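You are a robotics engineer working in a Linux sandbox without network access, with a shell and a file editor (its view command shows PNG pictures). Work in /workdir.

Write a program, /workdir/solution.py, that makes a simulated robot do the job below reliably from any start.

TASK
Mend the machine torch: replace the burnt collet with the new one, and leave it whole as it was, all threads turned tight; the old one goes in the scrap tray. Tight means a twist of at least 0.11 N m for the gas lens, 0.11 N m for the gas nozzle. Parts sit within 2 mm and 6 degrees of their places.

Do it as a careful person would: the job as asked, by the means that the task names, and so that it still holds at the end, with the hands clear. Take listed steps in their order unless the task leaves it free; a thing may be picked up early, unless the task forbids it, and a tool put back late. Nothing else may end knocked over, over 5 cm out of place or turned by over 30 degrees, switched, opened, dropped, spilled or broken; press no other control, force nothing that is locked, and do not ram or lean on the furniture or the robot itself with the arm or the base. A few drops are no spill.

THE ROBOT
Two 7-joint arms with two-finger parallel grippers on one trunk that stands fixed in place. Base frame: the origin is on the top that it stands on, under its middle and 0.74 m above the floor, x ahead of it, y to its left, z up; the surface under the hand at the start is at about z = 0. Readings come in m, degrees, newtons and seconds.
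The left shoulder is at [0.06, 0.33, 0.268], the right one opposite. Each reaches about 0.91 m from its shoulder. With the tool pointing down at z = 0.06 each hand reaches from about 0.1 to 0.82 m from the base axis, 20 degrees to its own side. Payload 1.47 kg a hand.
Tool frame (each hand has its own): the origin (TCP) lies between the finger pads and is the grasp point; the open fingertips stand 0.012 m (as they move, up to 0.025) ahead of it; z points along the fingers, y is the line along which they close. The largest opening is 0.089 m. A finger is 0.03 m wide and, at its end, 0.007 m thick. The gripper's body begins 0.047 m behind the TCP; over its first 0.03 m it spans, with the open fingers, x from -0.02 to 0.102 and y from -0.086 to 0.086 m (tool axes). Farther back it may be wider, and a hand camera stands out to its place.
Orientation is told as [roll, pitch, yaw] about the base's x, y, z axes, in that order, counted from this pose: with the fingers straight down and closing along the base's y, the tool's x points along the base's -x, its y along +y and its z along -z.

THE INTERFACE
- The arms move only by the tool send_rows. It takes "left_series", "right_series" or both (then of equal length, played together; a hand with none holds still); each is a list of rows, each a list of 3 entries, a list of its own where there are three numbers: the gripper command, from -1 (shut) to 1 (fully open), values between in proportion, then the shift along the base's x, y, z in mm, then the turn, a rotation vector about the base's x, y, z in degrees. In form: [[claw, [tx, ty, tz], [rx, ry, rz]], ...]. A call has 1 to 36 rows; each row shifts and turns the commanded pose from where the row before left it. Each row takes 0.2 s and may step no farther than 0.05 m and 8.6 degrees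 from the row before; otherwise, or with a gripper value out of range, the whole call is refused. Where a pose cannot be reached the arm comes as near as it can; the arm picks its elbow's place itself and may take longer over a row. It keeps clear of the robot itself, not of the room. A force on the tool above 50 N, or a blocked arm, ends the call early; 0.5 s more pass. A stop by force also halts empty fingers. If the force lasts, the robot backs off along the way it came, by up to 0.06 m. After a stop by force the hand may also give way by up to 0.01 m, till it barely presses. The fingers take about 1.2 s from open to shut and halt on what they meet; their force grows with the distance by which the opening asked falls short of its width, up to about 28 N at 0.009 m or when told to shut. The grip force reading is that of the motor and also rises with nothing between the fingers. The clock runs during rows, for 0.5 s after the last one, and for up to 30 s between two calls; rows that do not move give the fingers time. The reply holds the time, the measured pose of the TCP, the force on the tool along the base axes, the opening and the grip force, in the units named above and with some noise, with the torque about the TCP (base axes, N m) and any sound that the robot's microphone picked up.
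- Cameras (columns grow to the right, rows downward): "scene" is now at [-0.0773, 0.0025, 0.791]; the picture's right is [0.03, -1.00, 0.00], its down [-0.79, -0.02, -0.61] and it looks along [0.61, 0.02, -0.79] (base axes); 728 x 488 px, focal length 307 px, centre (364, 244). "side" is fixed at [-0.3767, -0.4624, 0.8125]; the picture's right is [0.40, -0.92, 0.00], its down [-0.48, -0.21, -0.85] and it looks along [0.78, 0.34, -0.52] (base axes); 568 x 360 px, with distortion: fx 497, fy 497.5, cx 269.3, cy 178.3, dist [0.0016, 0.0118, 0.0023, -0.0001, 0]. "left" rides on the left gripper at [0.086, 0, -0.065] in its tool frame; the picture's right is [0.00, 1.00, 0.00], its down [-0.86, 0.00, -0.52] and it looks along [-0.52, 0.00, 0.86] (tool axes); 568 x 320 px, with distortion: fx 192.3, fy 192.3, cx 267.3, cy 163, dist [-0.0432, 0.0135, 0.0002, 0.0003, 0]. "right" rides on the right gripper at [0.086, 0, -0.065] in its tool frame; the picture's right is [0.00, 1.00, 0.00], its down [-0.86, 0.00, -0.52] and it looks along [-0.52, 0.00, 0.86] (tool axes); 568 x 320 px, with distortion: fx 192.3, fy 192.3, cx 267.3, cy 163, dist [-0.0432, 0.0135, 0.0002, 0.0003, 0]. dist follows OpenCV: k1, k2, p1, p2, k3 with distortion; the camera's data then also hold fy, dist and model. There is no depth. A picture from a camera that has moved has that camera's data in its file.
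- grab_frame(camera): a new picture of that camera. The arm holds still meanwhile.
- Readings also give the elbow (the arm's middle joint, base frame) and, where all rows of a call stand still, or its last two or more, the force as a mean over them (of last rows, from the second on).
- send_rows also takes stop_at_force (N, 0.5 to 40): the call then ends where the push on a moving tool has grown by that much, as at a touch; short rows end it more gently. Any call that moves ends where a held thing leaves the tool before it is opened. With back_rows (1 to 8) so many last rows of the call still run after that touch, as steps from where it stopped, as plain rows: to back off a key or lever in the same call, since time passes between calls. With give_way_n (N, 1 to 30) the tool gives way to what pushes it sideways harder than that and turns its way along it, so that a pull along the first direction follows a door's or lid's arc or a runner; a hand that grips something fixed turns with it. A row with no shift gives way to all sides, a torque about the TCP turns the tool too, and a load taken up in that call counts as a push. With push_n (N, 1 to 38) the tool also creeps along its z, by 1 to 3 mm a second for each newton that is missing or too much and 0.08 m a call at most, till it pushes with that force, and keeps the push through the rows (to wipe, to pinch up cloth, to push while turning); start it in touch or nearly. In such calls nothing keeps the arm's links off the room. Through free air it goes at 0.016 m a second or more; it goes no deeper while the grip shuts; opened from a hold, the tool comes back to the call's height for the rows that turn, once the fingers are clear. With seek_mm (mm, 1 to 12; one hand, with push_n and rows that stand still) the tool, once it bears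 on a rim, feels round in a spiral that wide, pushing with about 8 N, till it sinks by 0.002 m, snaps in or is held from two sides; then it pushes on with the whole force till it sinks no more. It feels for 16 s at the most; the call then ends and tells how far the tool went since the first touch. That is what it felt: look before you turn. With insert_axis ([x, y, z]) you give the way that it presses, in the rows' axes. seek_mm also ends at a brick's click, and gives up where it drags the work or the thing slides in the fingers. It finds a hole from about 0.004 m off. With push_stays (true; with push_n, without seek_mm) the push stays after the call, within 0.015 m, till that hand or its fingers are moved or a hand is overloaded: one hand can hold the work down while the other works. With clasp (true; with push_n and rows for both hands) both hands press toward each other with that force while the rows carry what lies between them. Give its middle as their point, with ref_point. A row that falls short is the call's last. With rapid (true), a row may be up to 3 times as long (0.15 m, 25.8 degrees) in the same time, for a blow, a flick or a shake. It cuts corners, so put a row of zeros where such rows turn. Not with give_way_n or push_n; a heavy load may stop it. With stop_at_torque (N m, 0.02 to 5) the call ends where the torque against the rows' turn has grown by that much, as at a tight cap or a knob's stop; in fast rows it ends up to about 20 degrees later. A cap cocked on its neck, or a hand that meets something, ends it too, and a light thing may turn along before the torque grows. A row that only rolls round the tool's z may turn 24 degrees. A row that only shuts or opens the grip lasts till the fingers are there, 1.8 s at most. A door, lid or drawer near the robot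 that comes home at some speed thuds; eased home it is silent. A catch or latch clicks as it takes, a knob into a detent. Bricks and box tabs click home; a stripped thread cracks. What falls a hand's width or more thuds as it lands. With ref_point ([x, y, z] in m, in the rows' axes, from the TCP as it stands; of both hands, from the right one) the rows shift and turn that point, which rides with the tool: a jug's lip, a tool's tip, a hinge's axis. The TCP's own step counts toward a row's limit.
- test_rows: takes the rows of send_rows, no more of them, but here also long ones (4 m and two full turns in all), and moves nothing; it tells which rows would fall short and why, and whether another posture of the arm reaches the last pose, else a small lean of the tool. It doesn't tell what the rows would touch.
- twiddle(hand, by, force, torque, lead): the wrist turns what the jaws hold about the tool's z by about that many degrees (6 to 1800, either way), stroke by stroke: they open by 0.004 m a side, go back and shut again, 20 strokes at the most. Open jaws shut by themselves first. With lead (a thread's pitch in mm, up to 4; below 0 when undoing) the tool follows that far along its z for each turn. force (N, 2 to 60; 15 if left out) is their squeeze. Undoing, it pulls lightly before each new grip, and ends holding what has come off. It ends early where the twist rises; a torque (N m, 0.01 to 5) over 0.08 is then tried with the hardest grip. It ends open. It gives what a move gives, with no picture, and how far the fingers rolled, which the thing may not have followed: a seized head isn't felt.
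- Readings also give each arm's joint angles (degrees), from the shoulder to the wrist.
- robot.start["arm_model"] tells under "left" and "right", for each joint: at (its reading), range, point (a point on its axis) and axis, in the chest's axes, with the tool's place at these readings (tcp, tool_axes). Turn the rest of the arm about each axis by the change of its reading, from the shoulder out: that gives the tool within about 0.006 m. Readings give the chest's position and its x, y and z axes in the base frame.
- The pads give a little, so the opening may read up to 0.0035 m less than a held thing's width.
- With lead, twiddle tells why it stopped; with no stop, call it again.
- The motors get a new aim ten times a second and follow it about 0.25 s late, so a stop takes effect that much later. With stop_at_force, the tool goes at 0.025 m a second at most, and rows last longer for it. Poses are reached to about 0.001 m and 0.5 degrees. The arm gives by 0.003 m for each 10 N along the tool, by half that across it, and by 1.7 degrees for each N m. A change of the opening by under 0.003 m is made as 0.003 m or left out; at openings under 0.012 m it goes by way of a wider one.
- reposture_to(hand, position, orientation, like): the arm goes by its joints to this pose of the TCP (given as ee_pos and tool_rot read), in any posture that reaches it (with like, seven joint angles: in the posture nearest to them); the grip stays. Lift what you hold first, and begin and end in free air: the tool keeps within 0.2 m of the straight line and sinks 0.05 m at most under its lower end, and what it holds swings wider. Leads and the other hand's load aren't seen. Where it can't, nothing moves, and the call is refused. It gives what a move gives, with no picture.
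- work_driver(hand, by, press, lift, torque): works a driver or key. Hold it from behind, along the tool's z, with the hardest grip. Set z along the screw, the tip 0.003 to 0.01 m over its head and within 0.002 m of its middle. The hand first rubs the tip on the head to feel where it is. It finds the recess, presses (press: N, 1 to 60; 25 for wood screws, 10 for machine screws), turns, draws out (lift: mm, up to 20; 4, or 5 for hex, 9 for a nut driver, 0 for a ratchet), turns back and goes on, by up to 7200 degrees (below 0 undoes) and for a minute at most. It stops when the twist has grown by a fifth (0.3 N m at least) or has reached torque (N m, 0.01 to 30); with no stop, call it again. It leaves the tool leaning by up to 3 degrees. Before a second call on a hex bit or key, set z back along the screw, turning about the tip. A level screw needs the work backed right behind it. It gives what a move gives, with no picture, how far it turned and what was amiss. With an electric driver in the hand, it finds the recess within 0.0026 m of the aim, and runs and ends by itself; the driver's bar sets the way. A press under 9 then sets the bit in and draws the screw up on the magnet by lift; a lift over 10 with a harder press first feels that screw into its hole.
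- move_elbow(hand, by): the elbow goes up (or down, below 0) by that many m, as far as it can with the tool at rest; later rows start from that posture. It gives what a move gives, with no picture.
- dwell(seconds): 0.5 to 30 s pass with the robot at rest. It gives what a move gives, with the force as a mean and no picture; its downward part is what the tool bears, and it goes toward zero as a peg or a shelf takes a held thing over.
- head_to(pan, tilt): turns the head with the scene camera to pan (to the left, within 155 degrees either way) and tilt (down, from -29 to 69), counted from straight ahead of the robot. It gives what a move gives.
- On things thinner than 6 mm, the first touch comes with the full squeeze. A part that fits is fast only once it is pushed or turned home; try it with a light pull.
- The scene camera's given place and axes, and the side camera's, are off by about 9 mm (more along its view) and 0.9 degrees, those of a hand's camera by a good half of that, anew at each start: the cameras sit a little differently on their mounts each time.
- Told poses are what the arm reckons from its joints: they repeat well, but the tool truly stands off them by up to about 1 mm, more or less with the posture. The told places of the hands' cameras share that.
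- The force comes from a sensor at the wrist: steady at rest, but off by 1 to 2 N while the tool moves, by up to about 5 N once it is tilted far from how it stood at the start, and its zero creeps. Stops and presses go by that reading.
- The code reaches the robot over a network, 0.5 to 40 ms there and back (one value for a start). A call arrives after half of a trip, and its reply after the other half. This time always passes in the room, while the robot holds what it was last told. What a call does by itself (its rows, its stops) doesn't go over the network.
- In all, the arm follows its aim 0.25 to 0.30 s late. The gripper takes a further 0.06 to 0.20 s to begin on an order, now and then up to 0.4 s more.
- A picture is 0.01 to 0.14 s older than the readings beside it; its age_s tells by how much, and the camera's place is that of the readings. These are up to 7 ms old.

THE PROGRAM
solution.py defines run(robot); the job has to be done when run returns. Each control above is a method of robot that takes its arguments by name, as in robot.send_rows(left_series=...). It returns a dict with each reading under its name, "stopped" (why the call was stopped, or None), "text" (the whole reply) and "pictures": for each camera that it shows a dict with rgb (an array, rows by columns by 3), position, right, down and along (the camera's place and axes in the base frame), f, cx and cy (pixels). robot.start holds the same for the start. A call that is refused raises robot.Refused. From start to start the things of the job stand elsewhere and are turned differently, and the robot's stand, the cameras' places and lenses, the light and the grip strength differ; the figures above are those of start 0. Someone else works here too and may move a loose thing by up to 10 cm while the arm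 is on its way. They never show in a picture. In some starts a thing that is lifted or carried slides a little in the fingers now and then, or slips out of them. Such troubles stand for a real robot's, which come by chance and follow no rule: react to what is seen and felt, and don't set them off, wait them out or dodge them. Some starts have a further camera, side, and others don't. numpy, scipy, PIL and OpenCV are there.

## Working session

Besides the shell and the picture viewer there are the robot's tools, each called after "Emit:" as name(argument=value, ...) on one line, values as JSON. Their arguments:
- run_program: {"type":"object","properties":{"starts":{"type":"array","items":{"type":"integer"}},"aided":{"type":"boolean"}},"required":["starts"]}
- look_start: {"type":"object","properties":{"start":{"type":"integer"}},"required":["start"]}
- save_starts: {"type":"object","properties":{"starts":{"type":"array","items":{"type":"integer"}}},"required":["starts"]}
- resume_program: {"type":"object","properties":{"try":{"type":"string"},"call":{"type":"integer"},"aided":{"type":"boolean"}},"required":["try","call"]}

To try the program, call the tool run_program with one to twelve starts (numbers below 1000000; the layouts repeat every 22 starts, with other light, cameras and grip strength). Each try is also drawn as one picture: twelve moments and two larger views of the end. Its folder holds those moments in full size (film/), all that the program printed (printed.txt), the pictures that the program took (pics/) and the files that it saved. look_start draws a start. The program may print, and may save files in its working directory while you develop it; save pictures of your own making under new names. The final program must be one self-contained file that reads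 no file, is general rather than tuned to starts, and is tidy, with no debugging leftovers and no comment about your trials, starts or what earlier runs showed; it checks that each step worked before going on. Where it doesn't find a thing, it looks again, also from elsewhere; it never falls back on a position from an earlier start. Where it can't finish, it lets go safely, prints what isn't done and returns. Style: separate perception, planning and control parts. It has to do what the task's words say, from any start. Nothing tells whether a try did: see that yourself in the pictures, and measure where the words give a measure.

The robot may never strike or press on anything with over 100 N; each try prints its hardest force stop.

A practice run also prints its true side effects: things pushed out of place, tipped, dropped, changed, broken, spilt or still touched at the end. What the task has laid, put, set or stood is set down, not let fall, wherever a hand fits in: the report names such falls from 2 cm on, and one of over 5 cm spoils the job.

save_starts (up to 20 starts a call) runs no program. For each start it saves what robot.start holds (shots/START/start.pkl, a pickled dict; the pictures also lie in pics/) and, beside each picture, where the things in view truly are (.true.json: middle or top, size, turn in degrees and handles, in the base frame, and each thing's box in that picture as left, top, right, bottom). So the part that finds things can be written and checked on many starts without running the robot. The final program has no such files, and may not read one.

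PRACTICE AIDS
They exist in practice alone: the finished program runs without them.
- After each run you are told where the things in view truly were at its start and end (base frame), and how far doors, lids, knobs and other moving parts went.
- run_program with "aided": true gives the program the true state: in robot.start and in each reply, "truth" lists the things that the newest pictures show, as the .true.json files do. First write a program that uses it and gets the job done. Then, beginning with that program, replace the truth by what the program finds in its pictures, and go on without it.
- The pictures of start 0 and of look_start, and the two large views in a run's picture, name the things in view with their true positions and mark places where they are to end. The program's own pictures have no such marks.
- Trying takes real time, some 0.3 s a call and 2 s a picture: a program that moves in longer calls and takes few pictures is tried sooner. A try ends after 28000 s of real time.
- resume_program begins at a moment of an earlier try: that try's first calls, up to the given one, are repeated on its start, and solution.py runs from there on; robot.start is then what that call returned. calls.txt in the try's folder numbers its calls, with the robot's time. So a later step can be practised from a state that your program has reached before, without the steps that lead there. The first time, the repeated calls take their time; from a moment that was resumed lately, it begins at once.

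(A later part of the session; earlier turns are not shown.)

```bash
cd /workdir; ls; ls src dev; wc -l src/*; cat dev/build.sh
```

```text
dev
pics
runs
shots
solution.py
src
start0
dev:
aided.py
base.py
build.sh
cam.py
dry.py
e1.py
e10.py
e11.py
e12.py
e13.py
e14.py
e15.py
e2.py
e3.py
e4.py
e5.py
e6.py
e7.py
e8.py
e9.py
harn.py
hook_break.py
kin.py
lib.py
log.py
mont.py
sheet.py
src_v1
tq.py
truths.py

src:
a_head.py
b_shapes.py
c_things.py
d_view.py
e_fit.py
f_eyes.py
g_plan.py
h_arm.py
i_job.py
   25 src/a_head.py
   88 src/b_shapes.py
  161 src/c_things.py
  148 src/d_view.py
  172 src/e_fit.py
  266 src/f_eyes.py
  211 src/g_plan.py
  126 src/h_arm.py
  325 src/i_job.py
 1522 total
#!/bin/bash
cd /workdir; cat src/*.py "$@" > solution.py; python3 -c "import ast;ast.parse(open('solution.py').read())"
```

```bash
cd /workdir; cat src/a_head.py src/b_shapes.py src/c_things.py
```

```text
"""Replace the burnt collet of a machine torch.

The torch is taken apart from the top (wire guide, gas nozzle, gas lens, electrode,
collet) and built up again in the order of its leaflet. The file has five parts:
the shapes of things, perception, planning, control, and the job itself.
Lengths are in metres and angles in degrees.
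"""
from dataclasses import dataclass, field, replace
from functools import cached_property

import cv2
import numpy as np
from scipy.optimize import least_squares
from scipy.spatial import ConvexHull
from scipy.spatial.transform import Rotation


class Trouble(Exception):
    """A step has failed, and trying it again has not helped."""


class Setback(Exception):
    """A step has failed, but may work from its beginning again."""


# ----------------------------------------------------------------------------
# Shapes
# ----------------------------------------------------------------------------

UP = np.array([0.0, 0.0, 1.0])


def turn(axis, degrees):
    """The rotation matrix of a turn about the x, y or z axis."""
    c, s = np.cos(np.radians(degrees)), np.sin(np.radians(degrees))
    i, j = {"x": (1, 2), "y": (2, 0), "z": (0, 1)}[axis]
    matrix = np.eye(3)
    matrix[i, i], matrix[i, j], matrix[j, i], matrix[j, j] = c, -s, s, c
    return matrix


def wrap(degrees):
    return (degrees + 180.0) % 360.0 - 180.0


def heading(vector):
    return float(np.degrees(np.arctan2(vector[1], vector[0])))


def apart(a, b):
    """The level distance between two points."""
    return float(np.hypot(a[0] - b[0], a[1] - b[1]))


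class Pose:
    """A place and three axes. Calling it carries points out of its frame."""

    def __init__(self, place=(0.0, 0.0, 0.0), axes=None):
        self.place = np.array(place, float)
        self.axes = np.eye(3) if axes is None else np.array(axes, float)

    @classmethod
    def level(cls, x, y, z=0.0, yaw=0.0):
        return cls((x, y, z), turn("z", yaw))

    def __call__(self, points):
        return np.asarray(points, float) @ self.axes.T + self.place

    def __mul__(self, other):
        return Pose(self(other.place), self.axes @ other.axes)

    def inverse(self):
        return Pose(-self.place @ self.axes, self.axes.T)

    def shifted(self, shift):
        return Pose(self.place + shift, self.axes)

    def raised(self, height):
        return self.shifted(height * UP)

    @property
    def yaw(self):
        return heading(self.axes[:, 0])


def upright(pose):
    return pose.axes[2, 2] > 0.9


def block(xs, ys, zs):
    """The corners of a box. Every shape is a list of such convex pieces."""
    return np.array([(x, y, z) for x in xs for y in ys for z in zs], float)


def lathed(*profile, sides=32):
    """A convex piece of revolution about z, from its (radius, height) pairs."""
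    angles = np.arange(sides) * 2 * np.pi / sides
    ring = np.column_stack([np.cos(angles), np.sin(angles)])
    return np.vstack([np.column_stack([r * ring, np.full(sides, z)]) for r, z in profile])


def rod(start, end, radius):
    """A round bar between two points of the x-z plane."""
    (x0, z0), (x1, z1) = start, end
    length = np.hypot(x1 - x0, z1 - z0)
    lean = np.degrees(np.arctan2(x1 - x0, z1 - z0))
    return Pose((x0, 0, z0), turn("y", lean))(lathed((radius, 0), (radius, length), sides=12))


def placed(shape, pose):
    return [pose(piece) for piece in shape]


def disc(radius, x, z):
    return lathed((radius, z), sides=16) + (x, 0, 0)


@dataclass(frozen=True, eq=False)
class Thing:
    """A thing in its own frame: the origin in the middle of its foot, z up."""
    name: str
    painted: dict           # its pieces by their colour, the main colour first
    plain: tuple = ()       # pieces whose colour tells nothing
    marks: dict = field(default_factory=dict)   # flat patches on its top, by their colour
    symmetry: float = 360   # the turn after which it looks the same; 0 if it is round

    @property
    def colour(self):
        return next(iter(self.painted))

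    @cached_property
    def shape(self):
        return [piece for pieces in self.painted.values() for piece in pieces] + list(self.plain)

    @cached_property
    def areas(self):
        """The mean silhouette of each piece of the main colour."""
        return np.array([ConvexHull(piece).area / 4 for piece in self.painted[self.colour]])

    @cached_property
    def middle(self):
        middles = [(piece.min(0) + piece.max(0)) / 2 for piece in self.painted[self.colour]]
        return np.average(middles, axis=0, weights=self.areas)

    @cached_property
    def height(self):
        return float(np.vstack(self.shape)[:, 2].max())

    @cached_property
    def faces(self):
        return [np.unique(ConvexHull(piece).equations.round(6), axis=0) for piece in self.shape]

    def distance(self, points):
        """How far each point of its own frame lies outside it, never overstated."""
        return np.min([(points @ faces[:, :3].T + faces[:, 3]).max(1) for faces in self.faces], axis=0)


@dataclass(frozen=True, eq=False)
class Part(Thing):
    """A thing that belongs on the torch."""
    symmetry: float = 0
    seat: tuple = ()        # its origin in the torch's frame
    width: float = 0.0      # between the fingers
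    pinch: float = 0.0      # the fingertips' height over its foot in an upright grasp
    upper: float = 0.023    # how far from its foot it is taken when it lies
    entry: float = 0.0      # how far over its seat it is free to move sideways
    thread: float = 0.0     # the length of its thread
    sides: tuple = (turn("y", 90),)     # how it is turned when it lies

    def span(self, direction):
        return float(np.ptp(np.vstack(self.painted[self.colour]) @ direction))

    def top(self, pose):
        return float(pose(np.vstack(self.shape))[:, 2].max())


THREAD_PITCH = 0.0015
COLLET = [lathed((0.0031, 0), (0.0043, 0.0012), (0.0043, 0.021)), lathed((0.0064, 0.021), (0.0064, 0.031))]
GUIDE = Part("wire guide",
             {"navy": [block((-0.012, 0.012), (-0.018, 0.018), (0, 0.026)),
                       block((-0.0044, 0.0059), (-0.005, 0.005), (0.026, 0.056))],
              "brass": [rod((-0.005, 0.0527), (-0.0235, 0.061), 0.003)]},
             (rod((0.013, 0.0445), (0.006, 0.0477), 0.003), rod((-0.0235, 0.061), (-0.0385, 0.068), 0.002)),
             symmetry=360, seat=(0.047, 0, 0.085), width=0.036, pinch=0.010, entry=0.017,
             sides=(turn("y", 90), turn("y", -69), turn("x", 90), turn("x", -90)))
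NOZZLE = Part("gas nozzle", {"pink": [lathed((0.018, 0), (0.018, 0.0374), (0.0105, 0.054))]},
              seat=(0, 0, 0.091), width=0.036, pinch=0.011, entry=0.062, thread=0.0045)
LENS = Part("gas lens", {"brass": [lathed((0.011, 0), (0.011, 0.026))]}, (lathed((0.0095, 0.025), (0.0095, 0.026)),),
            seat=(0, 0, 0.099), width=0.022, pinch=0.006, entry=0.054, thread=0.0045)
ELECTRODE = Part("electrode", {"dim": [lathed((0.001, 0), (0.002, 0.0013), (0.002, 0.033), sides=12),
                                       lathed((0.002, 0.033), (0.002, 0.060), (0.0003, 0.067), sides=12)]},
                 seat=(0, 0, 0.085), width=0.004, pinch=0.040, upper=0.050, entry=0.032)
ELECTRODE_BAND = Thing("electrode's band", {"violet": [lathed((0.0017, 0.001), (0.002, 0.005), sides=12)]})
OLD_COLLET = Part("burnt collet", {"dark": COLLET},
                  seat=(0, 0, 0.086), width=0.0127, pinch=0.0225, upper=0.027, entry=0.020, sides=(turn("y", 84),))
NEW_COLLET = replace(OLD_COLLET, name="new collet", painted={"copper": COLLET})

# The torch without its loose parts, on its plate; x points to the wire guide's bracket.
TORCH = Thing("torch",
              {"blue": [np.vstack([block((-0.060, 0.070), (-0.045, 0.045), (0, 0.0104)),
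                                   block((-0.0584, 0.0684), (-0.0434, 0.0434), (0.012,))])],
               "brass": [lathed((0.014, 0.091), (0.014, 0.098)), lathed((0.008, 0.098), (0.008, 0.106))]},
              (lathed((0.028, 0.012), (0.028, 0.036)), lathed((0.019, 0.036), (0.019, 0.091)),
               block((0.015, 0.060), (-0.013, 0.013), (0.068, 0.078)),
               block((0.034, 0.060), (-0.019, 0.019), (0.078, 0.085))))
HOLDER = Thing("spares holder", {"cream": [block((-0.075, 0.075), (-0.025, 0.025), (0, 0.030))]},
               marks={"dim": [disc(0.003, 0.05, 0.030), disc(0.005, 0, 0.030), disc(0.005, -0.05, 0.030)]},
               symmetry=180)
TRAY = Thing("scrap tray",
             {"red": [block((-0.060, 0.060), (-0.045, 0.045), (0, 0.004)),
                      *(block((0.056 * side, 0.060 * side), (-0.045, 0.045), (0, 0.025)) for side in (-1, 1)),
                      *(block((-0.060, 0.060), (0.041 * side, 0.045 * side), (0, 0.025)) for side in (-1, 1))]},
             symmetry=180)
SLOTTED_BLOCK = Thing("slotted block", {"red": [block((-0.028, 0.028), (-0.020, 0.020), (0, 0.027))]}, symmetry=180)
LEAFLET = Thing("leaflet",
                {"paper": [np.vstack([block((-0.21, 0.21), (-0.096, -0.093), (0,)),
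                                      block((-0.21, 0.21), (0.042, 0.046), (0.265,))]),
                           block((-0.21, 0.21), (-0.093, 0.096), (0, 0.003))]})
HEAD_POST = Thing("head post", {"dark": [lathed((0.065, 0), (0.065, 0.02), sides=12),
                                         lathed((0.035, 0), (0.035, 0.8), sides=12)]})
ARM_FOOT = Thing("arm's foot", {"white": [lathed((0.07, 0), (0.07, 0.2), sides=12)]})
HOLE_DEPTH = 0.024
GROUNDS = {None: 0.0, TRAY: 0.004, TORCH: 0.012, HOLDER: 0.030}     # the height at which each bears a loose part


def torch_with(parts):
    """The torch with these parts in their seats, as one thing."""
    painted, plain = {colour: list(pieces) for colour, pieces in TORCH.painted.items()}, list(TORCH.plain)
    for part in parts:
        plain += placed(part.plain, Pose(part.seat))
        for colour, pieces in part.painted.items():
            (painted.setdefault(colour, []) if colour in HUES else plain).extend(placed(pieces, Pose(part.seat)))
    return Thing("torch", painted, tuple(plain))


class World(dict):
    """The pose of each thing that is not in a hand."""

    def without(self, *things):
        return {thing: pose for thing, pose in self.items() if thing not in things}

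    def seat(self, part):
        return self[TORCH] * Pose(part.seat)

    def small_hole(self):
        """The electrode's pose in the holder."""
        return self[HOLDER] * Pose((0.05, 0, HOLDER.height - HOLE_DEPTH))

    def bearer(self, place):
        """The thing that this place lies in or over; None for the bare bench."""
        for thing in (TORCH, HOLDER, TRAY):
            if thing in self and np.all(np.abs(self[thing].inverse()(place) - thing.shape[0].mean(0))[:2]
                                        < np.ptp(thing.shape[0], axis=0)[:2] / 2):
                return thing
        return None

    def socket(self, pose):
        """The thing that holds a part with this pose on a seat or in a hole; None if the part is loose."""
        bearer, height = self.bearer(pose.place), pose.place[2]
        return bearer if (bearer is TORCH and height > 0.05) or (bearer is HOLDER and height < 0.02) else None

    def riders(self, thing):
        return [part for part, pose in self.items() if isinstance(part, Part) and self.bearer(pose.place) is thing]

    def fitted(self):
        return [part for part in self.riders(TORCH) if self.socket(self[part])]

    def move(self, thing, pose):
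        """Notes a thing's new pose; the parts that it bears go with it."""
        for part in self.riders(thing):
            self[part] = pose * self[thing].inverse() * self[part]
        self[thing] = pose
```

```bash
cd /workdir; cat src/i_job.py
```

```text
# ----------------------------------------------------------------------------
# The job
# ----------------------------------------------------------------------------

TIGHT = 0.11            # N m
STROKE = 220.0          # of the wrist, for each grip on a threaded part
SAFE_HEIGHT = 0.082     # over everything loose, wherever someone may have put it
CALIBRATION_ROUND = ((-105, 0.23), (-50, 0.19), (0, 0.25), (50, 0.19), (105, 0.23))     # swing, height


class Job:
    def __init__(self, robot):
        start, self.world = robot.start, World()
        shoulders = {side: np.add(start["chest position"], start["arm_model"][side]["point"][0])
                     for side in ("left", "right")}
        self.arms = [Arm(robot, side, Planner(side, shoulders, self.world)) for side in shoulders]
        self.arm = self.main = None
        self.eyes = Eyes(robot, self.world)
        self.steps = [(GUIDE, self.bench, "take the wire guide off"),
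                      (NOZZLE, self.bench, "unscrew the gas nozzle"),
                      (LENS, self.bench, "unscrew the gas lens"),
                      (ELECTRODE, self.holder, "pull the electrode out"),
                      (OLD_COLLET, self.tray, "put the burnt collet in the scrap tray"),
                      (NEW_COLLET, self.seat, "fit the new collet"),
                      (ELECTRODE, self.seat, "fit the electrode"),
                      (LENS, self.seat, "screw the gas lens on"),
                      (NOZZLE, self.seat, "screw the gas nozzle on"),
                      (GUIDE, self.seat, "fit the wire guide")]

    def mend(self):
        self.survey()
        while self.steps:
            self.transfer(*self.steps[0][:2])
            print(f"Done: {self.steps.pop(0)[2]}.")

    def withdraw(self):
        """Sets down what is still in the hand, and takes the hand away from the work."""
        if self.arm is None:
            return
        for action in (self.free_hand, self.drop_gently, self.rest):
            try:
                action()
            except (Trouble, Setback) as trouble:
                print(f"While withdrawing: {trouble}.")

    # Where parts go

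    def seat(self, part):
        return self.world.seat(part)

    def bench(self, part):
        return self.arm.planner.free_spot(part)

    def holder(self, _):
        return self.world.small_hole()

    def tray(self, _):
        return self.world[TRAY].raised(GROUNDS[TRAY])

    def parking(self, part):
        return self.holder(part) if part is ELECTRODE else self.bench(part)

    # Looking about

    def survey(self):
        for arm in self.arms:
            arm.move(arm.aim.raised(max(0.4 - arm.aim.place[2], 0)))
            arm.travel(arm.planner.rest_pose())
        self.eyes.find_torch()
        torch = self.world[TORCH].place
        self.main = min(self.arms, key=lambda arm: arm.planner.stretch(Pose(torch + 0.2 * UP, tool_axes(0))))
        views = [self.eyes.overview, *self.use(self.main)]
        self.eyes.find_loose(views[:1], LEAFLET, torch, 0.7)
        for thing in (TRAY, HOLDER, SLOTTED_BLOCK, NEW_COLLET):
            if not self.eyes.find_loose(views, thing, torch, 0.5) and thing is not SLOTTED_BLOCK:
                self.search(thing, torch)

    def use(self, arm):
        """Brings this arm to the work and the other to rest; returns the views that calibrate its camera."""
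        if self.arm not in (None, arm):
            self.rest()
        self.arm, views = arm, []
        while arm.side not in self.eyes.mounts:
            if len(views) > 2 * len(CALIBRATION_ROUND):
                raise Trouble("the torch can't be made out from the hand")
            torch, higher = self.world[TORCH].place, 0.005 * len(views)
            for swing, height in CALIBRATION_ROUND:
                over = Pose(torch + (height + higher) * UP, tool_axes(arm.planner.bearing(torch) + swing))
                arm.travel(arm.planner.within_reach(over))
                views.append(self.eyes.hand(arm))
            self.eyes.calibrate(arm.side, views)
        return views

    def rest(self):
        self.arm.travel(self.arm.planner.rest_pose())

    def search(self, thing, near):
        """Looks for a thing from places all round where it was, and then with the head."""
        arm, views = self.arm, []
        for swing, ahead, aside in ((0, 0, 0), (-90, 0, 0.12), (90, 0, -0.12), (0, 0.15, 0), (0, -0.2, 0)):
            bearing = arm.planner.bearing(near)
            place = turn("z", bearing) @ (ahead, aside, 0.28) + (*near[:2], 0)
            tool = arm.planner.within_reach(Pose(place, tool_axes(bearing + swing)))
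            if np.isfinite(arm.planner.best([tool], arm.opening)[1]):
                arm.travel(tool)
                views.append(self.eyes.hand(arm))
                if len(views) > 1 and self.eyes.find_anywhere(views, thing, near):
                    return
        self.rest()
        if not self.eyes.find_anywhere([self.eyes.scene(near), *views], thing, near):
            raise Trouble(f"the {thing.name} is nowhere to be seen")

    # Moving parts

    def transfer(self, part, destination):
        for attempt in range(5):
            try:
                if attempt:
                    self.recover(part)
                    if destination == self.tray and part in self.world.riders(TRAY):
                        return
                self.pick(part, destination)
                self.put(part, destination)
                return
            except Setback as setback:
                print(f"Trying again, since {setback}.")
        raise Trouble(f"the {part.name} could not be moved")

    def recover(self, part):
        """Empties the hand, and finds out where the part is."""
        near = self.world.get(part, self.arm.tool).place
        self.free_hand()
        self.search(part, near)

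    def free_hand(self):
        """Parks a part that is being carried, or lets go of one that is not, and rises clear."""
        arm, part = self.arm, self.arm.load
        if part and part not in self.world:
            self.put(part, self.parking)
        elif part or arm.asked_opening == 0:
            arm.open(arm.opening + FINGER_ROOM)
        arm.move(arm.planner.within_reach(arm.aim.raised(0.05)))

    def drop_gently(self):
        """As a last resort, lowers a part to the bench however it is held."""
        arm = self.arm
        if arm.load:
            arm.travel(Pose(self.bench(arm.load).place + 0.16 * UP, arm.aim.axes))
            arm.feel(arm.aim.raised(-0.15), 2)
            arm.open(arm.opening + FINGER_ROOM)

    def pick(self, part, destination):
        arm, grasp = self.approach(part, destination)
        if arm.feel(grasp, 4):
            raise Setback(f"a finger has met something by the {part.name}")
        arm.shut_on(part, grip_on(part, self.world[part], Pose(arm.tool.place, grasp.axes)))
        if part.thread and part in self.world.fitted():
            self.unscrew(part, grasp)
        pose = arm.aim * arm.grip
        if arm.feel(arm.aim.raised(max(rise(self.world, part, pose), 0)), 8):
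            raise Setback(f"the {part.name} has stuck")
        del self.world[part]

    def approach(self, part, destination):
        """Brings an open hand just over the part; returns the arm, and the grasp as the part is seen from there."""
        for _ in range(4):
            options = [(arm, *arm.planner.grasp(part, destination(part))) for arm in self.arms]
            arm, grasp, cost = min(options, key=lambda option: option[2] + 3 * (option[0] is not self.main))
            if not np.isfinite(cost):
                raise Trouble(f"no hand can take the {part.name} where it has to go")
            self.use(arm)
            planned, bearer = self.world[part], self.world.bearer(self.world[part].place)
            top = max(piece[:, 2].max() for piece in placed(part.shape, planned))
            tips = grasp((0, 0, FINGER_REACH))[2]
            arm.open(part.width + FINGER_ROOM + 0.004)
            arm.travel(arm.planner.within_reach(grasp.raised(max(top + 0.012, SAFE_HEIGHT) - tips)))
            view = self.eyes.hand(arm)
            if not self.eyes.track(view):
                break
        else:
            raise Setback("things keep moving")
        seen = self.eyes.refine([view], bearer or part)
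        if part is ELECTRODE and bearer is HOLDER:
            seen = self.eyes.measure_lean([view, *self.side_views()])
        if not seen or self.eyes.misses(view, part):
            raise Setback(f"the {part.name} is not where it was")
        grasp = self.world[part] * planned.inverse() * grasp
        arm.move(grasp.raised(top + 0.008 - tips))
        return arm, grasp

    def side_views(self):
        arm, views = self.arm, []
        for tool in [arm.planner.within_reach(arm.aim * Pose((0, aside, 0))) for aside in (-0.05, 0.05)]:
            if np.isfinite(arm.planner.best([tool], arm.opening)[1]):
                arm.travel(tool)
                views.append(self.eyes.hand(arm))
        return views

    def put(self, part, destination):
        arm = self.arm
        goal = self.carry(part, destination)
        bearer = self.world.bearer((goal * arm.grip).place)
        if bearer in (TORCH, HOLDER):
            goal = self.insert(part, goal, bearer)
        else:
            arm.move(goal.raised(0.008))
            if not arm.feel(goal.raised(-0.008), 2, 0.002):
                raise Setback(f"the {part.name} has not met the ground")
        self.world[part] = goal * arm.grip
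        if part.thread and bearer is TORCH:
            self.screw_on(part, goal)
        arm.open(part.width + FINGER_ROOM + 0.004)
        top = max(piece[:, 2].max() for piece in placed(part.shape, self.world[part]))
        arm.move(arm.planner.within_reach(arm.aim.raised(top + 0.012 - arm.aim((0, 0, FINGER_REACH))[2])))
        if self.eyes.misses(self.eyes.hand(arm), part):
            raise Setback(f"the {part.name} does not stand where it was put")

    def carry(self, part, destination):
        """Brings the held part over its destination; returns the tool's pose that holds it there."""
        arm = self.arm
        for _ in range(4):
            berth = destination(part)
            goal, cost = arm.planner.placing(part, arm.grip, berth)
            if not np.isfinite(cost):
                raise Setback(f"the {part.name} can't be put down from this grasp")
            berth = goal * arm.grip
            height = max(rise(self.world, part, berth) + 0.004, SAFE_HEIGHT - berth.place[2])
            arm.travel(arm.planner.within_reach(goal.raised(height)))
            view = self.eyes.hand(arm)
            self.eyes.check_grip(arm, view)
            if not self.eyes.track(view, {part: arm.tool * arm.grip}):
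                break
        else:
            raise Setback("things keep moving")
        bearer = self.world.bearer(berth.place)
        if bearer:
            before = self.world[bearer]
            if not self.eyes.refine([view], bearer, {part: arm.tool * arm.grip}):
                self.eyes.find_loose([view], bearer, before.place, 0.13)
                raise Setback(f"the {bearer.name} is not where it was")
            berth = self.world[bearer] * before.inverse() * berth
        return berth * arm.grip.inverse()

    def insert(self, part, goal, bearer):
        """Lowers the part home, or to the start of its thread; returns the tool's pose that holds it home."""
        arm, berth = self.arm, goal * self.arm.grip
        entry, on_rim = rise(self.world, part, berth), False
        for attempt in range(5):
            if attempt or bearer is HOLDER:
                arm.move(goal.raised(entry + 0.004))
                view, before = self.eyes.hand(arm), self.world[bearer]
                self.eyes.check_grip(arm, view, may_have_slid=not on_rim)
                self.eyes.refine([view], bearer, {part: arm.tool * arm.grip})
                berth = self.world[bearer] * before.inverse() * berth
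                goal = berth * arm.grip.inverse()
            arm.move(goal.raised(entry + 0.004))
            arm.move(goal.raised(entry - 0.002))
            arm.feel(goal.raised(part.thread - 0.006), 3, 0.004)
            if part is not ELECTRODE and arm.tool.place[2] - goal.place[2] - part.thread > 0.0018:
                arm.seek()
            short = arm.tool.place[2] - goal.place[2] - part.thread
            if short < 0.003:
                return goal
            rim = HOLE_DEPTH if bearer is HOLDER else part.entry
            on_rim = part is ELECTRODE and abs(short - rim) < 0.008
            if on_rim:
                arm.grip = arm.tool.inverse() * (arm.tool * arm.grip).raised(rim - short)
            arm.move(arm.aim.raised(max(entry - short - part.thread, 0.003)))
        raise Setback(f"the {part.name} has not gone home")

    # Threads

    def rewind(self, part, place, swing):
        """Lets go of a threaded part and takes it again with the wrist turned to this swing."""
        arm, grip = self.arm, self.arm.grip
        arm.open(part.width + 0.014)
        arm.roll(swing - arm.swing, 23)
        arm.move(Pose(place, tool_axes(arm.aim.yaw)))
        arm.shut_on(part, grip)

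    def unscrew(self, part, grasp):
        arm, risen = self.arm, 0.0
        for _ in range(12):
            stroke = STROKE / 2 - arm.swing
            arm.roll(stroke, 15, THREAD_PITCH)
            risen += stroke * THREAD_PITCH / 360
            if risen > part.thread and not arm.resists_pull():
                return
            self.rewind(part, grasp.place + min(risen, part.thread) * UP, -STROKE / 2)
        raise Trouble(f"the {part.name} does not come off its thread")

    def screw_on(self, part, goal):
        arm, sunk = self.arm, 0.0
        for _ in range(12):
            self.rewind(part, goal.place + max(part.thread - sunk, 0) * UP, STROKE / 2)
            before = arm.swing
            resisted = arm.roll(-STROKE, 12, THREAD_PITCH, stop_at_torque=0.07)
            tight = resisted and self.tighten()
            sunk += (before - arm.swing) * THREAD_PITCH / 360
            if tight and sunk < 0.6 * part.thread:
                raise Setback(f"the {part.name} has jammed on its thread")
            if tight:
                return
        raise Setback(f"the {part.name} does not come tight")

    def tighten(self):
        """Turns on by small steps, and tells whether the part then resists with well over the twist asked."""
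        arm, twists = self.arm, []
        while len(twists) < 20 and arm.swing > -STROKE / 2 - 20:
            arm.roll(-2, 2)
            twists.append(arm.reading("wrist_torque")[2])
            if len(twists) > 1 and min(twists[-2:]) > 2.2 * TIGHT:
                return True
            if len(twists) > 3 and np.mean(twists[-4:]) < 0.04:
                break
        return False


def run(robot):
    job = Job(robot)
    try:
        job.mend()
    except (Trouble, Setback, robot.Refused) as trouble:
        print(f"Stopped, since {trouble}. Not done: {'; '.join(words for *_, words in job.steps)}.")
    job.withdraw()
```

```bash
cd /workdir; cat src/d_view.py src/e_fit.py
```

```text
# ----------------------------------------------------------------------------
# Perception
# ----------------------------------------------------------------------------

# For each colour: its hue, the tolerance of the hue, and the least and most saturation.
HUES = {"pink": (346, 14, 0.17, 0.55), "red": (2, 10, 0.4, 2), "copper": (22, 10, 0.3, 2),
        "brass": (42, 11, 0.3, 2), "blue": (216, 22, 0.3, 0.7), "navy": (218, 22, 0.58, 2),
        "violet": (235, 14, 0.25, 2)}


def balanced(rgb):
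    """The picture scaled so that the grey bench, which fills most of it, is (1, 1, 1)."""
    image = np.asarray(rgb, np.float32)
    pixels = image[::3, ::3].reshape(-1, 3) + 1.0
    pixels = pixels[pixels.mean(1) > 0.5 * np.median(pixels.mean(1))]
    tint = pixels / pixels.mean(1, keepdims=True)
    grey = np.abs(tint - 1).max(1) < 0.2
    if np.count_nonzero(grey) > 100:
        pixels = pixels[grey & (tint[:, 2] >= np.median(tint[grey, 2]))]
    return image / np.median(pixels, axis=0)


def colour_score(image, colour):
    """For each pixel of a balanced picture, a number that is over 0 where it has this colour."""
    smooth = cv2.GaussianBlur(image, (0, 0), 0.6)
    hue, saturation, value = cv2.split(cv2.cvtColor(smooth, cv2.COLOR_RGB2HSV))
    chroma = saturation * value
    if colour == "cream":
        red, green, blue = cv2.split(cv2.GaussianBlur(image, (0, 0), 0.9) + 0.02)
        tint = (np.minimum(red, green) - blue) / green + 0.07 * np.clip(value - 1.1, 0, 0.6)  # highlights pale
        return np.minimum.reduce([(tint - 0.045) / 0.03, (0.25 - saturation) / 0.1, (value - 0.5) / 0.2])
    if colour == "paper":  # cream, with whatever is printed on it
        score = colour_score(image, "cream")
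        sheets = cv2.morphologyEx((score > 0).astype(np.uint8), cv2.MORPH_OPEN, np.ones((2, 2), np.uint8))
        borders, _ = cv2.findContours(sheets, cv2.RETR_EXTERNAL, cv2.CHAIN_APPROX_SIMPLE)
        return np.maximum(score, cv2.erode(cv2.drawContours(sheets, borders, -1, 1, cv2.FILLED), None) - 0.5)
    if colour == "dark":
        return np.minimum((0.55 - value) / 0.2, (0.26 - chroma) / 0.08)
    if colour == "dim":  # narrow, and darker than what is round it
        red, _, blue = cv2.split(smooth)
        around = cv2.morphologyEx(red, cv2.MORPH_CLOSE, np.ones((13, 13), np.uint8))
        return np.minimum((0.8 - red / (around + 0.01)) / 0.2, (0.2 - red + blue) / 0.08)
    middle, tolerance, least, most = HUES[colour]
    return np.minimum.reduce([(tolerance - np.abs(wrap(hue - middle))) / 5, (chroma - 0.09) / 0.06,
                              (saturation - least) / 0.15, (most - saturation) / 0.15])


class View:
    """A picture with its camera. `mount` is the camera's shift and turn from where it is told."""

    def __init__(self, picture, mount=None, own=()):
        self.image = balanced(picture["rgb"])
        axes = np.column_stack([picture["right"], picture["down"], picture["along"]])
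        self.told = Pose(picture["position"], Rotation.from_matrix(axes).as_matrix())
        self.focal = np.array([picture["f"], picture.get("fy", picture["f"])])
        self.centre = np.array([picture["cx"], picture["cy"]])
        self.distortion = np.array(picture.get("dist", np.zeros(5)), float)
        self.own = list(own)
        self.masks = {}
        self.remount(np.zeros(6) if mount is None else mount)

    def remount(self, mount):
        self.camera = self.told * Pose(mount[:3], Rotation.from_rotvec(mount[3:]).as_matrix())

    def depth(self, points):
        return (np.asarray(points) - self.camera.place) @ self.camera.axes[:, 2]

    def project(self, points):
        local = (np.atleast_2d(points) - self.camera.place) @ self.camera.axes
        flat = np.clip(local[:, :2] / np.maximum(local[:, 2:], 1e-3), -3, 3)
        x, y = flat.T
        k1, k2, p1, p2, k3 = self.distortion
        r2 = x * x + y * y
        swell = 1 + r2 * (k1 + r2 * (k2 + r2 * k3))
        bent = np.column_stack([x * swell + 2 * p1 * x * y + p2 * (r2 + 2 * x * x),
                                y * swell + 2 * p2 * x * y + p1 * (r2 + 2 * y * y)])
        return bent * self.focal + self.centre

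    def lift(self, pixels, height):
        """Where the rays of these pixels meet the level plane at this height."""
        bent = (np.reshape(pixels, (-1, 1, 2)) - self.centre) / self.focal
        flat = cv2.undistortPoints(bent, np.eye(3), self.distortion).reshape(-1, 2)
        rays = np.column_stack([flat, np.ones(len(flat))]) @ self.camera.axes.T
        reach = (height - self.camera.place[2]) / np.minimum(rays[:, 2:], -1e-3)
        return self.camera.place + rays * reach

    def covers(self, pixels, margin=0):
        rows, columns = self.image.shape[:2]
        return np.all((pixels >= margin) & (pixels <= np.array([columns, rows]) - 1 - margin), axis=-1)

    def mask(self, colour):
        """How much each pixel, from 0 to 1, is of this colour."""
        if colour not in self.masks:
            self.masks[colour] = np.clip(colour_score(self.image, colour) + 0.5, 0, 1).astype(np.float32)
        return self.masks[colour]

    def blobs(self, colour):
        """The middle and the area of each patch of this colour."""
        _, _, sizes, middles = cv2.connectedComponentsWithStats((self.mask(colour) > 0.5).astype(np.uint8))
        return [(middle, area) for middle, area in zip(middles[1:], sizes[1:, cv2.CC_STAT_AREA]) if area > 3]

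    def stencil(self, pieces, window):
        """The part of each pixel that these pieces cover, within (left, top, right, bottom)."""
        left, top, right, bottom = window
        if not pieces:
            return np.zeros((bottom - top, right - left), np.float32)
        fine = 3 if (right - left) * (bottom - top) < 10000 else 1
        sheet = np.zeros(((bottom - top) * fine, (right - left) * fine), np.uint8)
        for piece in pieces:
            piece = piece[self.depth(piece) > 0.01]
            if len(piece) > 2:
                pixels = (self.project(piece) - (left, top) + 0.5) * fine - 0.5
                corners = np.round(np.clip(pixels, -2e4, 2e4) * 16).astype(np.int32)
                cv2.fillConvexPoly(sheet, cv2.convexHull(corners), 255, shift=4)
        return cv2.resize(sheet, (right - left, bottom - top), interpolation=cv2.INTER_AREA) / np.float32(255)

    def window(self, pieces, margin, whole=False):
        """The rectangle round these pieces, `whole` or cut to the picture; None if they are out of it."""
        points = np.vstack(pieces)
        if self.depth(points).min() < 0.01:
            return None
        pixels, size = self.project(points), np.array(self.image.shape[1::-1])
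        low, high = np.floor(pixels.min(0) - margin).astype(int), np.ceil(pixels.max(0) + margin).astype(int)
        if np.any(np.minimum(high, size) - np.maximum(low, 0) < 3):
            return None
        border = size // 4 if whole else 0
        return (*np.maximum(low, -border), *np.minimum(high, size + border))

    def showing(self, thing, pose, window):
        """The thing's pieces, placed, if any of it may fall in this window."""
        pieces = placed(thing.shape, pose)
        pixels = self.project(np.vstack(pieces))
        return pieces if np.all(pixels.max(0) > window[:2]) and np.all(pixels.min(0) < window[2:]) else []


def sample(image, pixels):
    """The image's values at a two-dimensional array of pixel positions."""
    pixels = pixels.astype(np.float32)
    return cv2.remap(image, pixels[..., 0], pixels[..., 1], cv2.INTER_CUBIC, borderMode=cv2.BORDER_REPLICATE)


def crop(image, window):
    """This rectangle of the image, with zeros where it reaches beyond it."""
    left, top, right, bottom = window
    shift = np.float32([[1, 0, -left], [0, 1, -top]])
    return cv2.warpAffine(image, shift, (int(right - left), int(bottom - top)), flags=cv2.INTER_NEAREST)


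def pieces_of(things):
    return [piece for thing, pose in things.items() for piece in placed(thing.shape, pose)]


def patches_of(thing):
    """Its (colour, pieces) pairs, with the flat marks last."""
    return [*thing.painted.items(), *thing.marks.items()]


def hiding(view, piece, others):
    """Those of the other pieces that may hide some of this one from the camera, which is above them all."""
    away = (piece.mean(0) - view.camera.place) * (1, 1, 0)
    low, far = piece[:, 2].min() + 0.0005, (piece @ away).max()
    return [other for other in others if other[:, 2].max() > low and (other @ away).min() < far]


def unlike(thing, pieces, pose):
    """The thing's pieces other than these, placed."""
    return placed([piece for piece in thing.shape if not any(piece is own for own in pieces)], pose)


def likeness(view, thing, pose, others, slack=0.0):
    """How well the thing's colours fill its silhouette and end there, within `slack` of this pose.

    Returns the likeness from 0 to 1, the weight that it deserves, and where the thing fits best.
    """
    middle = pose(thing.middle)
    depth = view.depth(middle)
    reach = int(np.ceil(slack * view.focal[0] / max(depth, 0.05)))
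    frame = view.window(placed(thing.shape, pose), 4, whole=True)
    if frame is None or not view.covers(view.project(middle)[0], -reach - 10):
        return 0.0, 0.0, pose
    wide = np.add(frame, (-reach, -reach, reach, reach))
    inside = crop(np.ones(view.image.shape[:2], np.float32), wide)
    neighbours = [piece for other in others.items() for piece in view.showing(*other, wide)]
    scores, weights = [], []
    for colour, pieces in patches_of(thing):
        alike = [piece for other, at in others.items() for piece in placed(other.painted.get(colour, ()), at)]
        free = inside * (1 - view.stencil(view.own + alike, wide))
        covers = neighbours + unlike(thing, pieces, pose)
        whole = [(piece, view.stencil([piece], frame)) for piece in placed(pieces, pose)]
        drawn = np.max([cut * (1 - view.stencil(hiding(view, piece, covers), frame)) for piece, cut in whole], axis=0)
        around, seen = cv2.dilate(drawn, np.ones((7, 7), np.uint8)), crop(view.mask(colour), wide) * free
        shared, due, found = (cv2.matchTemplate(a, b, cv2.TM_CCORR)
                              for a, b in ((seen, drawn), (free, drawn), (seen, around)))
        scores.append(shared / (due + found - shared + 1.0))
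        weights.append(np.sqrt(np.clip(due, 0, 400)) * (1.0 if not weights else 0.5))
        if len(weights) == 1:
            shown = due / (np.max([cut for _, cut in whole], axis=0).sum() + 1e-6)
    total = np.sum(weights, axis=0) + 1e-6
    score = np.sum(np.multiply(scores, weights), axis=0) / total
    offsets = np.hypot(*(np.indices(score.shape) - reach)) / max(reach, 1)
    row, column = np.unravel_index(np.argmax(score * np.minimum(2 * shown, 1) - 0.05 * offsets), score.shape)
    best = view.lift(view.project(middle) + (column - reach, row - reach), middle[2])[0]
    weight = weights[0][row, column] / 20 * np.clip(2 * shown[row, column] - 0.4, 0, 1)
    return float(score[row, column]), float(weight), pose.shifted(best - middle)


def within(pixels, hull, margin):
    """Which pixels lie in this convex polygon, grown by the margin."""
    edges = np.roll(hull, -1, 0) - hull
    normals = np.column_stack([edges[:, 1], -edges[:, 0]])
    normals /= np.linalg.norm(normals, axis=1, keepdims=True) + 1e-9
    return np.all(pixels @ normals.T - (hull * normals).sum(1) < margin, axis=1)


def hull_of(view, piece):
    pixels = view.project(piece)
    order = cv2.convexHull(pixels.astype(np.float32), returnPoints=False)[:, 0]
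    return order, pixels[order]


def outline(view, shape, pose, others):
    """Points on the shape's visible outline, in its own frame, and their normals in the picture."""
    pieces = placed(shape, pose)
    if view.window(pieces, 0) is None:
        return np.zeros((0, 3)), np.zeros((0, 2))
    hulls = [hull_of(view, piece) for piece in pieces]
    points, normals = [], []
    for piece, there, (order, hull) in zip(shape, pieces, hulls):
        edges = np.roll(hull, -1, 0) - hull
        lengths = np.linalg.norm(edges, axis=1) + 1e-9
        ends = np.cumsum(lengths)
        stations = np.arange(0.5, ends[-1], max(1.0, ends[-1] / 160))
        k = np.searchsorted(ends, stations)
        share = (1 - (ends[k] - stations) / lengths[k])[:, None]
        spots = piece[order[k]] * (1 - share) + piece[np.roll(order, -1)[k]] * share
        facing = np.column_stack([edges[k, 1], -edges[k, 0]]) / lengths[k, None]
        pixels = view.project(pose(spots))
        shown = view.covers(pixels, 4)
        for _, other in hulls:
            if other is not hull:
                shown &= ~within(pixels + 0.7 * facing, other, 0.0)
        for cover in hiding(view, there, others) + view.own:
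            if view.window([cover], 2) is not None:
                shown &= ~within(pixels + facing, hull_of(view, cover)[1], 1.0)
        points.append(spots[shown])
        normals.append(facing[shown])
    return np.vstack(points), np.vstack(normals)


def edge_offsets(view, colour, pixels, normals, reach):
    """How far along each normal the colour's edge lies, and whether there is one."""
    steps = np.arange(-reach - 2.0, reach + 2.01, 0.25)
    lines = pixels[:, None] + steps[:, None] * normals[:, None]
    strength = sample(view.mask(colour), lines)
    if reach > 2:
        profile, least = strength, 0.3
    else:
        colours = sample(view.image, lines)
        contrast = colours[:, np.abs(steps + 2) < 1].mean(1) - colours[:, np.abs(steps - 2) < 1].mean(1)
        contrast /= np.linalg.norm(contrast, axis=1, keepdims=True) + 1e-6
        profile, least = (colours * contrast[:, None]).sum(2), 0.08
    fall = profile[:, :-6] - profile[:, 6:]
    middles = steps[3:-3]
    best = np.argmax(fall * (np.abs(middles) <= reach) * (1 - 0.4 * (middles / reach) ** 2), axis=1)
    best = np.clip(best, 1, len(middles) - 2)
    rows = np.arange(len(best))
    before, peak, after = fall[rows, best - 1], fall[rows, best], fall[rows, best + 1]
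    nudge = np.clip(0.5 * (before - after) / np.minimum(before - 2 * peak + after, -1e-6), -1, 1)
    inside = strength[rows, np.maximum(best - 4, 0)]
    return middles[best] + 0.25 * nudge, (peak > least) & (inside > 0.3)


def fit_outlines(views, poses, spread, others, reaches=(3, 1.5, 1.5), mount=None):
    """The unknowns that lay the outlines of some things on the edges in the views.

    `poses` makes those things' poses from the unknowns, and `mount` the cameras' mount;
    `spread` is how far each unknown may stray from zero. Also returns the share of the
    outlines that found their edge.
    """
    spread = np.array(spread, float)
    patches = [(thing, *patch) for thing in poses(0 * spread) for patch in patches_of(thing)]
    state = np.zeros(len(spread) + len(patches))  # the unknowns, then how much blur swells each patch

    def settle(state):
        values = spread * state[:len(spread)]
        for view in views if mount else ():
            view.remount(mount(values))
        return values, poses(values)

    def misses(state, matches):
        at = settle(state)[1]
        return np.concatenate([((view.project(at[patches[k][0]](points)) - edges) * normals).sum(1)
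                               + 0.5 * state[len(spread) + k] for view, k, points, normals, edges in matches])

    share = 0.0
    for reach in reaches:
        at, matches, total = settle(state)[1], [], 0
        for k, (thing, colour, shape) in enumerate(patches):
            rest = {other: pose for other, pose in {**others, **at}.items() if other is not thing}
            covers = pieces_of(rest) + unlike(thing, shape, at[thing])
            for view in views:
                points, normals = outline(view, shape, at[thing], covers)
                if len(points):
                    pixels = view.project(at[thing](points))
                    offsets, found = edge_offsets(view, colour, pixels, normals, reach)
                    edges = pixels + offsets[:, None] * normals
                    matches.append((view, k, points[found], normals[found], edges[found]))
                    total += len(points)
        if sum(len(match[2]) for match in matches) < 10:
            return settle(state)[0], 0.0

        def cost(state):
            gaps = misses(state, matches) / (0.2 * reach)
            return np.concatenate([np.sign(gaps) * np.sqrt(np.log1p(gaps ** 2)), state])

        state = least_squares(cost, state, method="lm", max_nfev=12 * (len(state) + 1)).x
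        share = np.count_nonzero(np.abs(misses(state, matches)) < 0.7) / total
    return settle(state)[0], share
```

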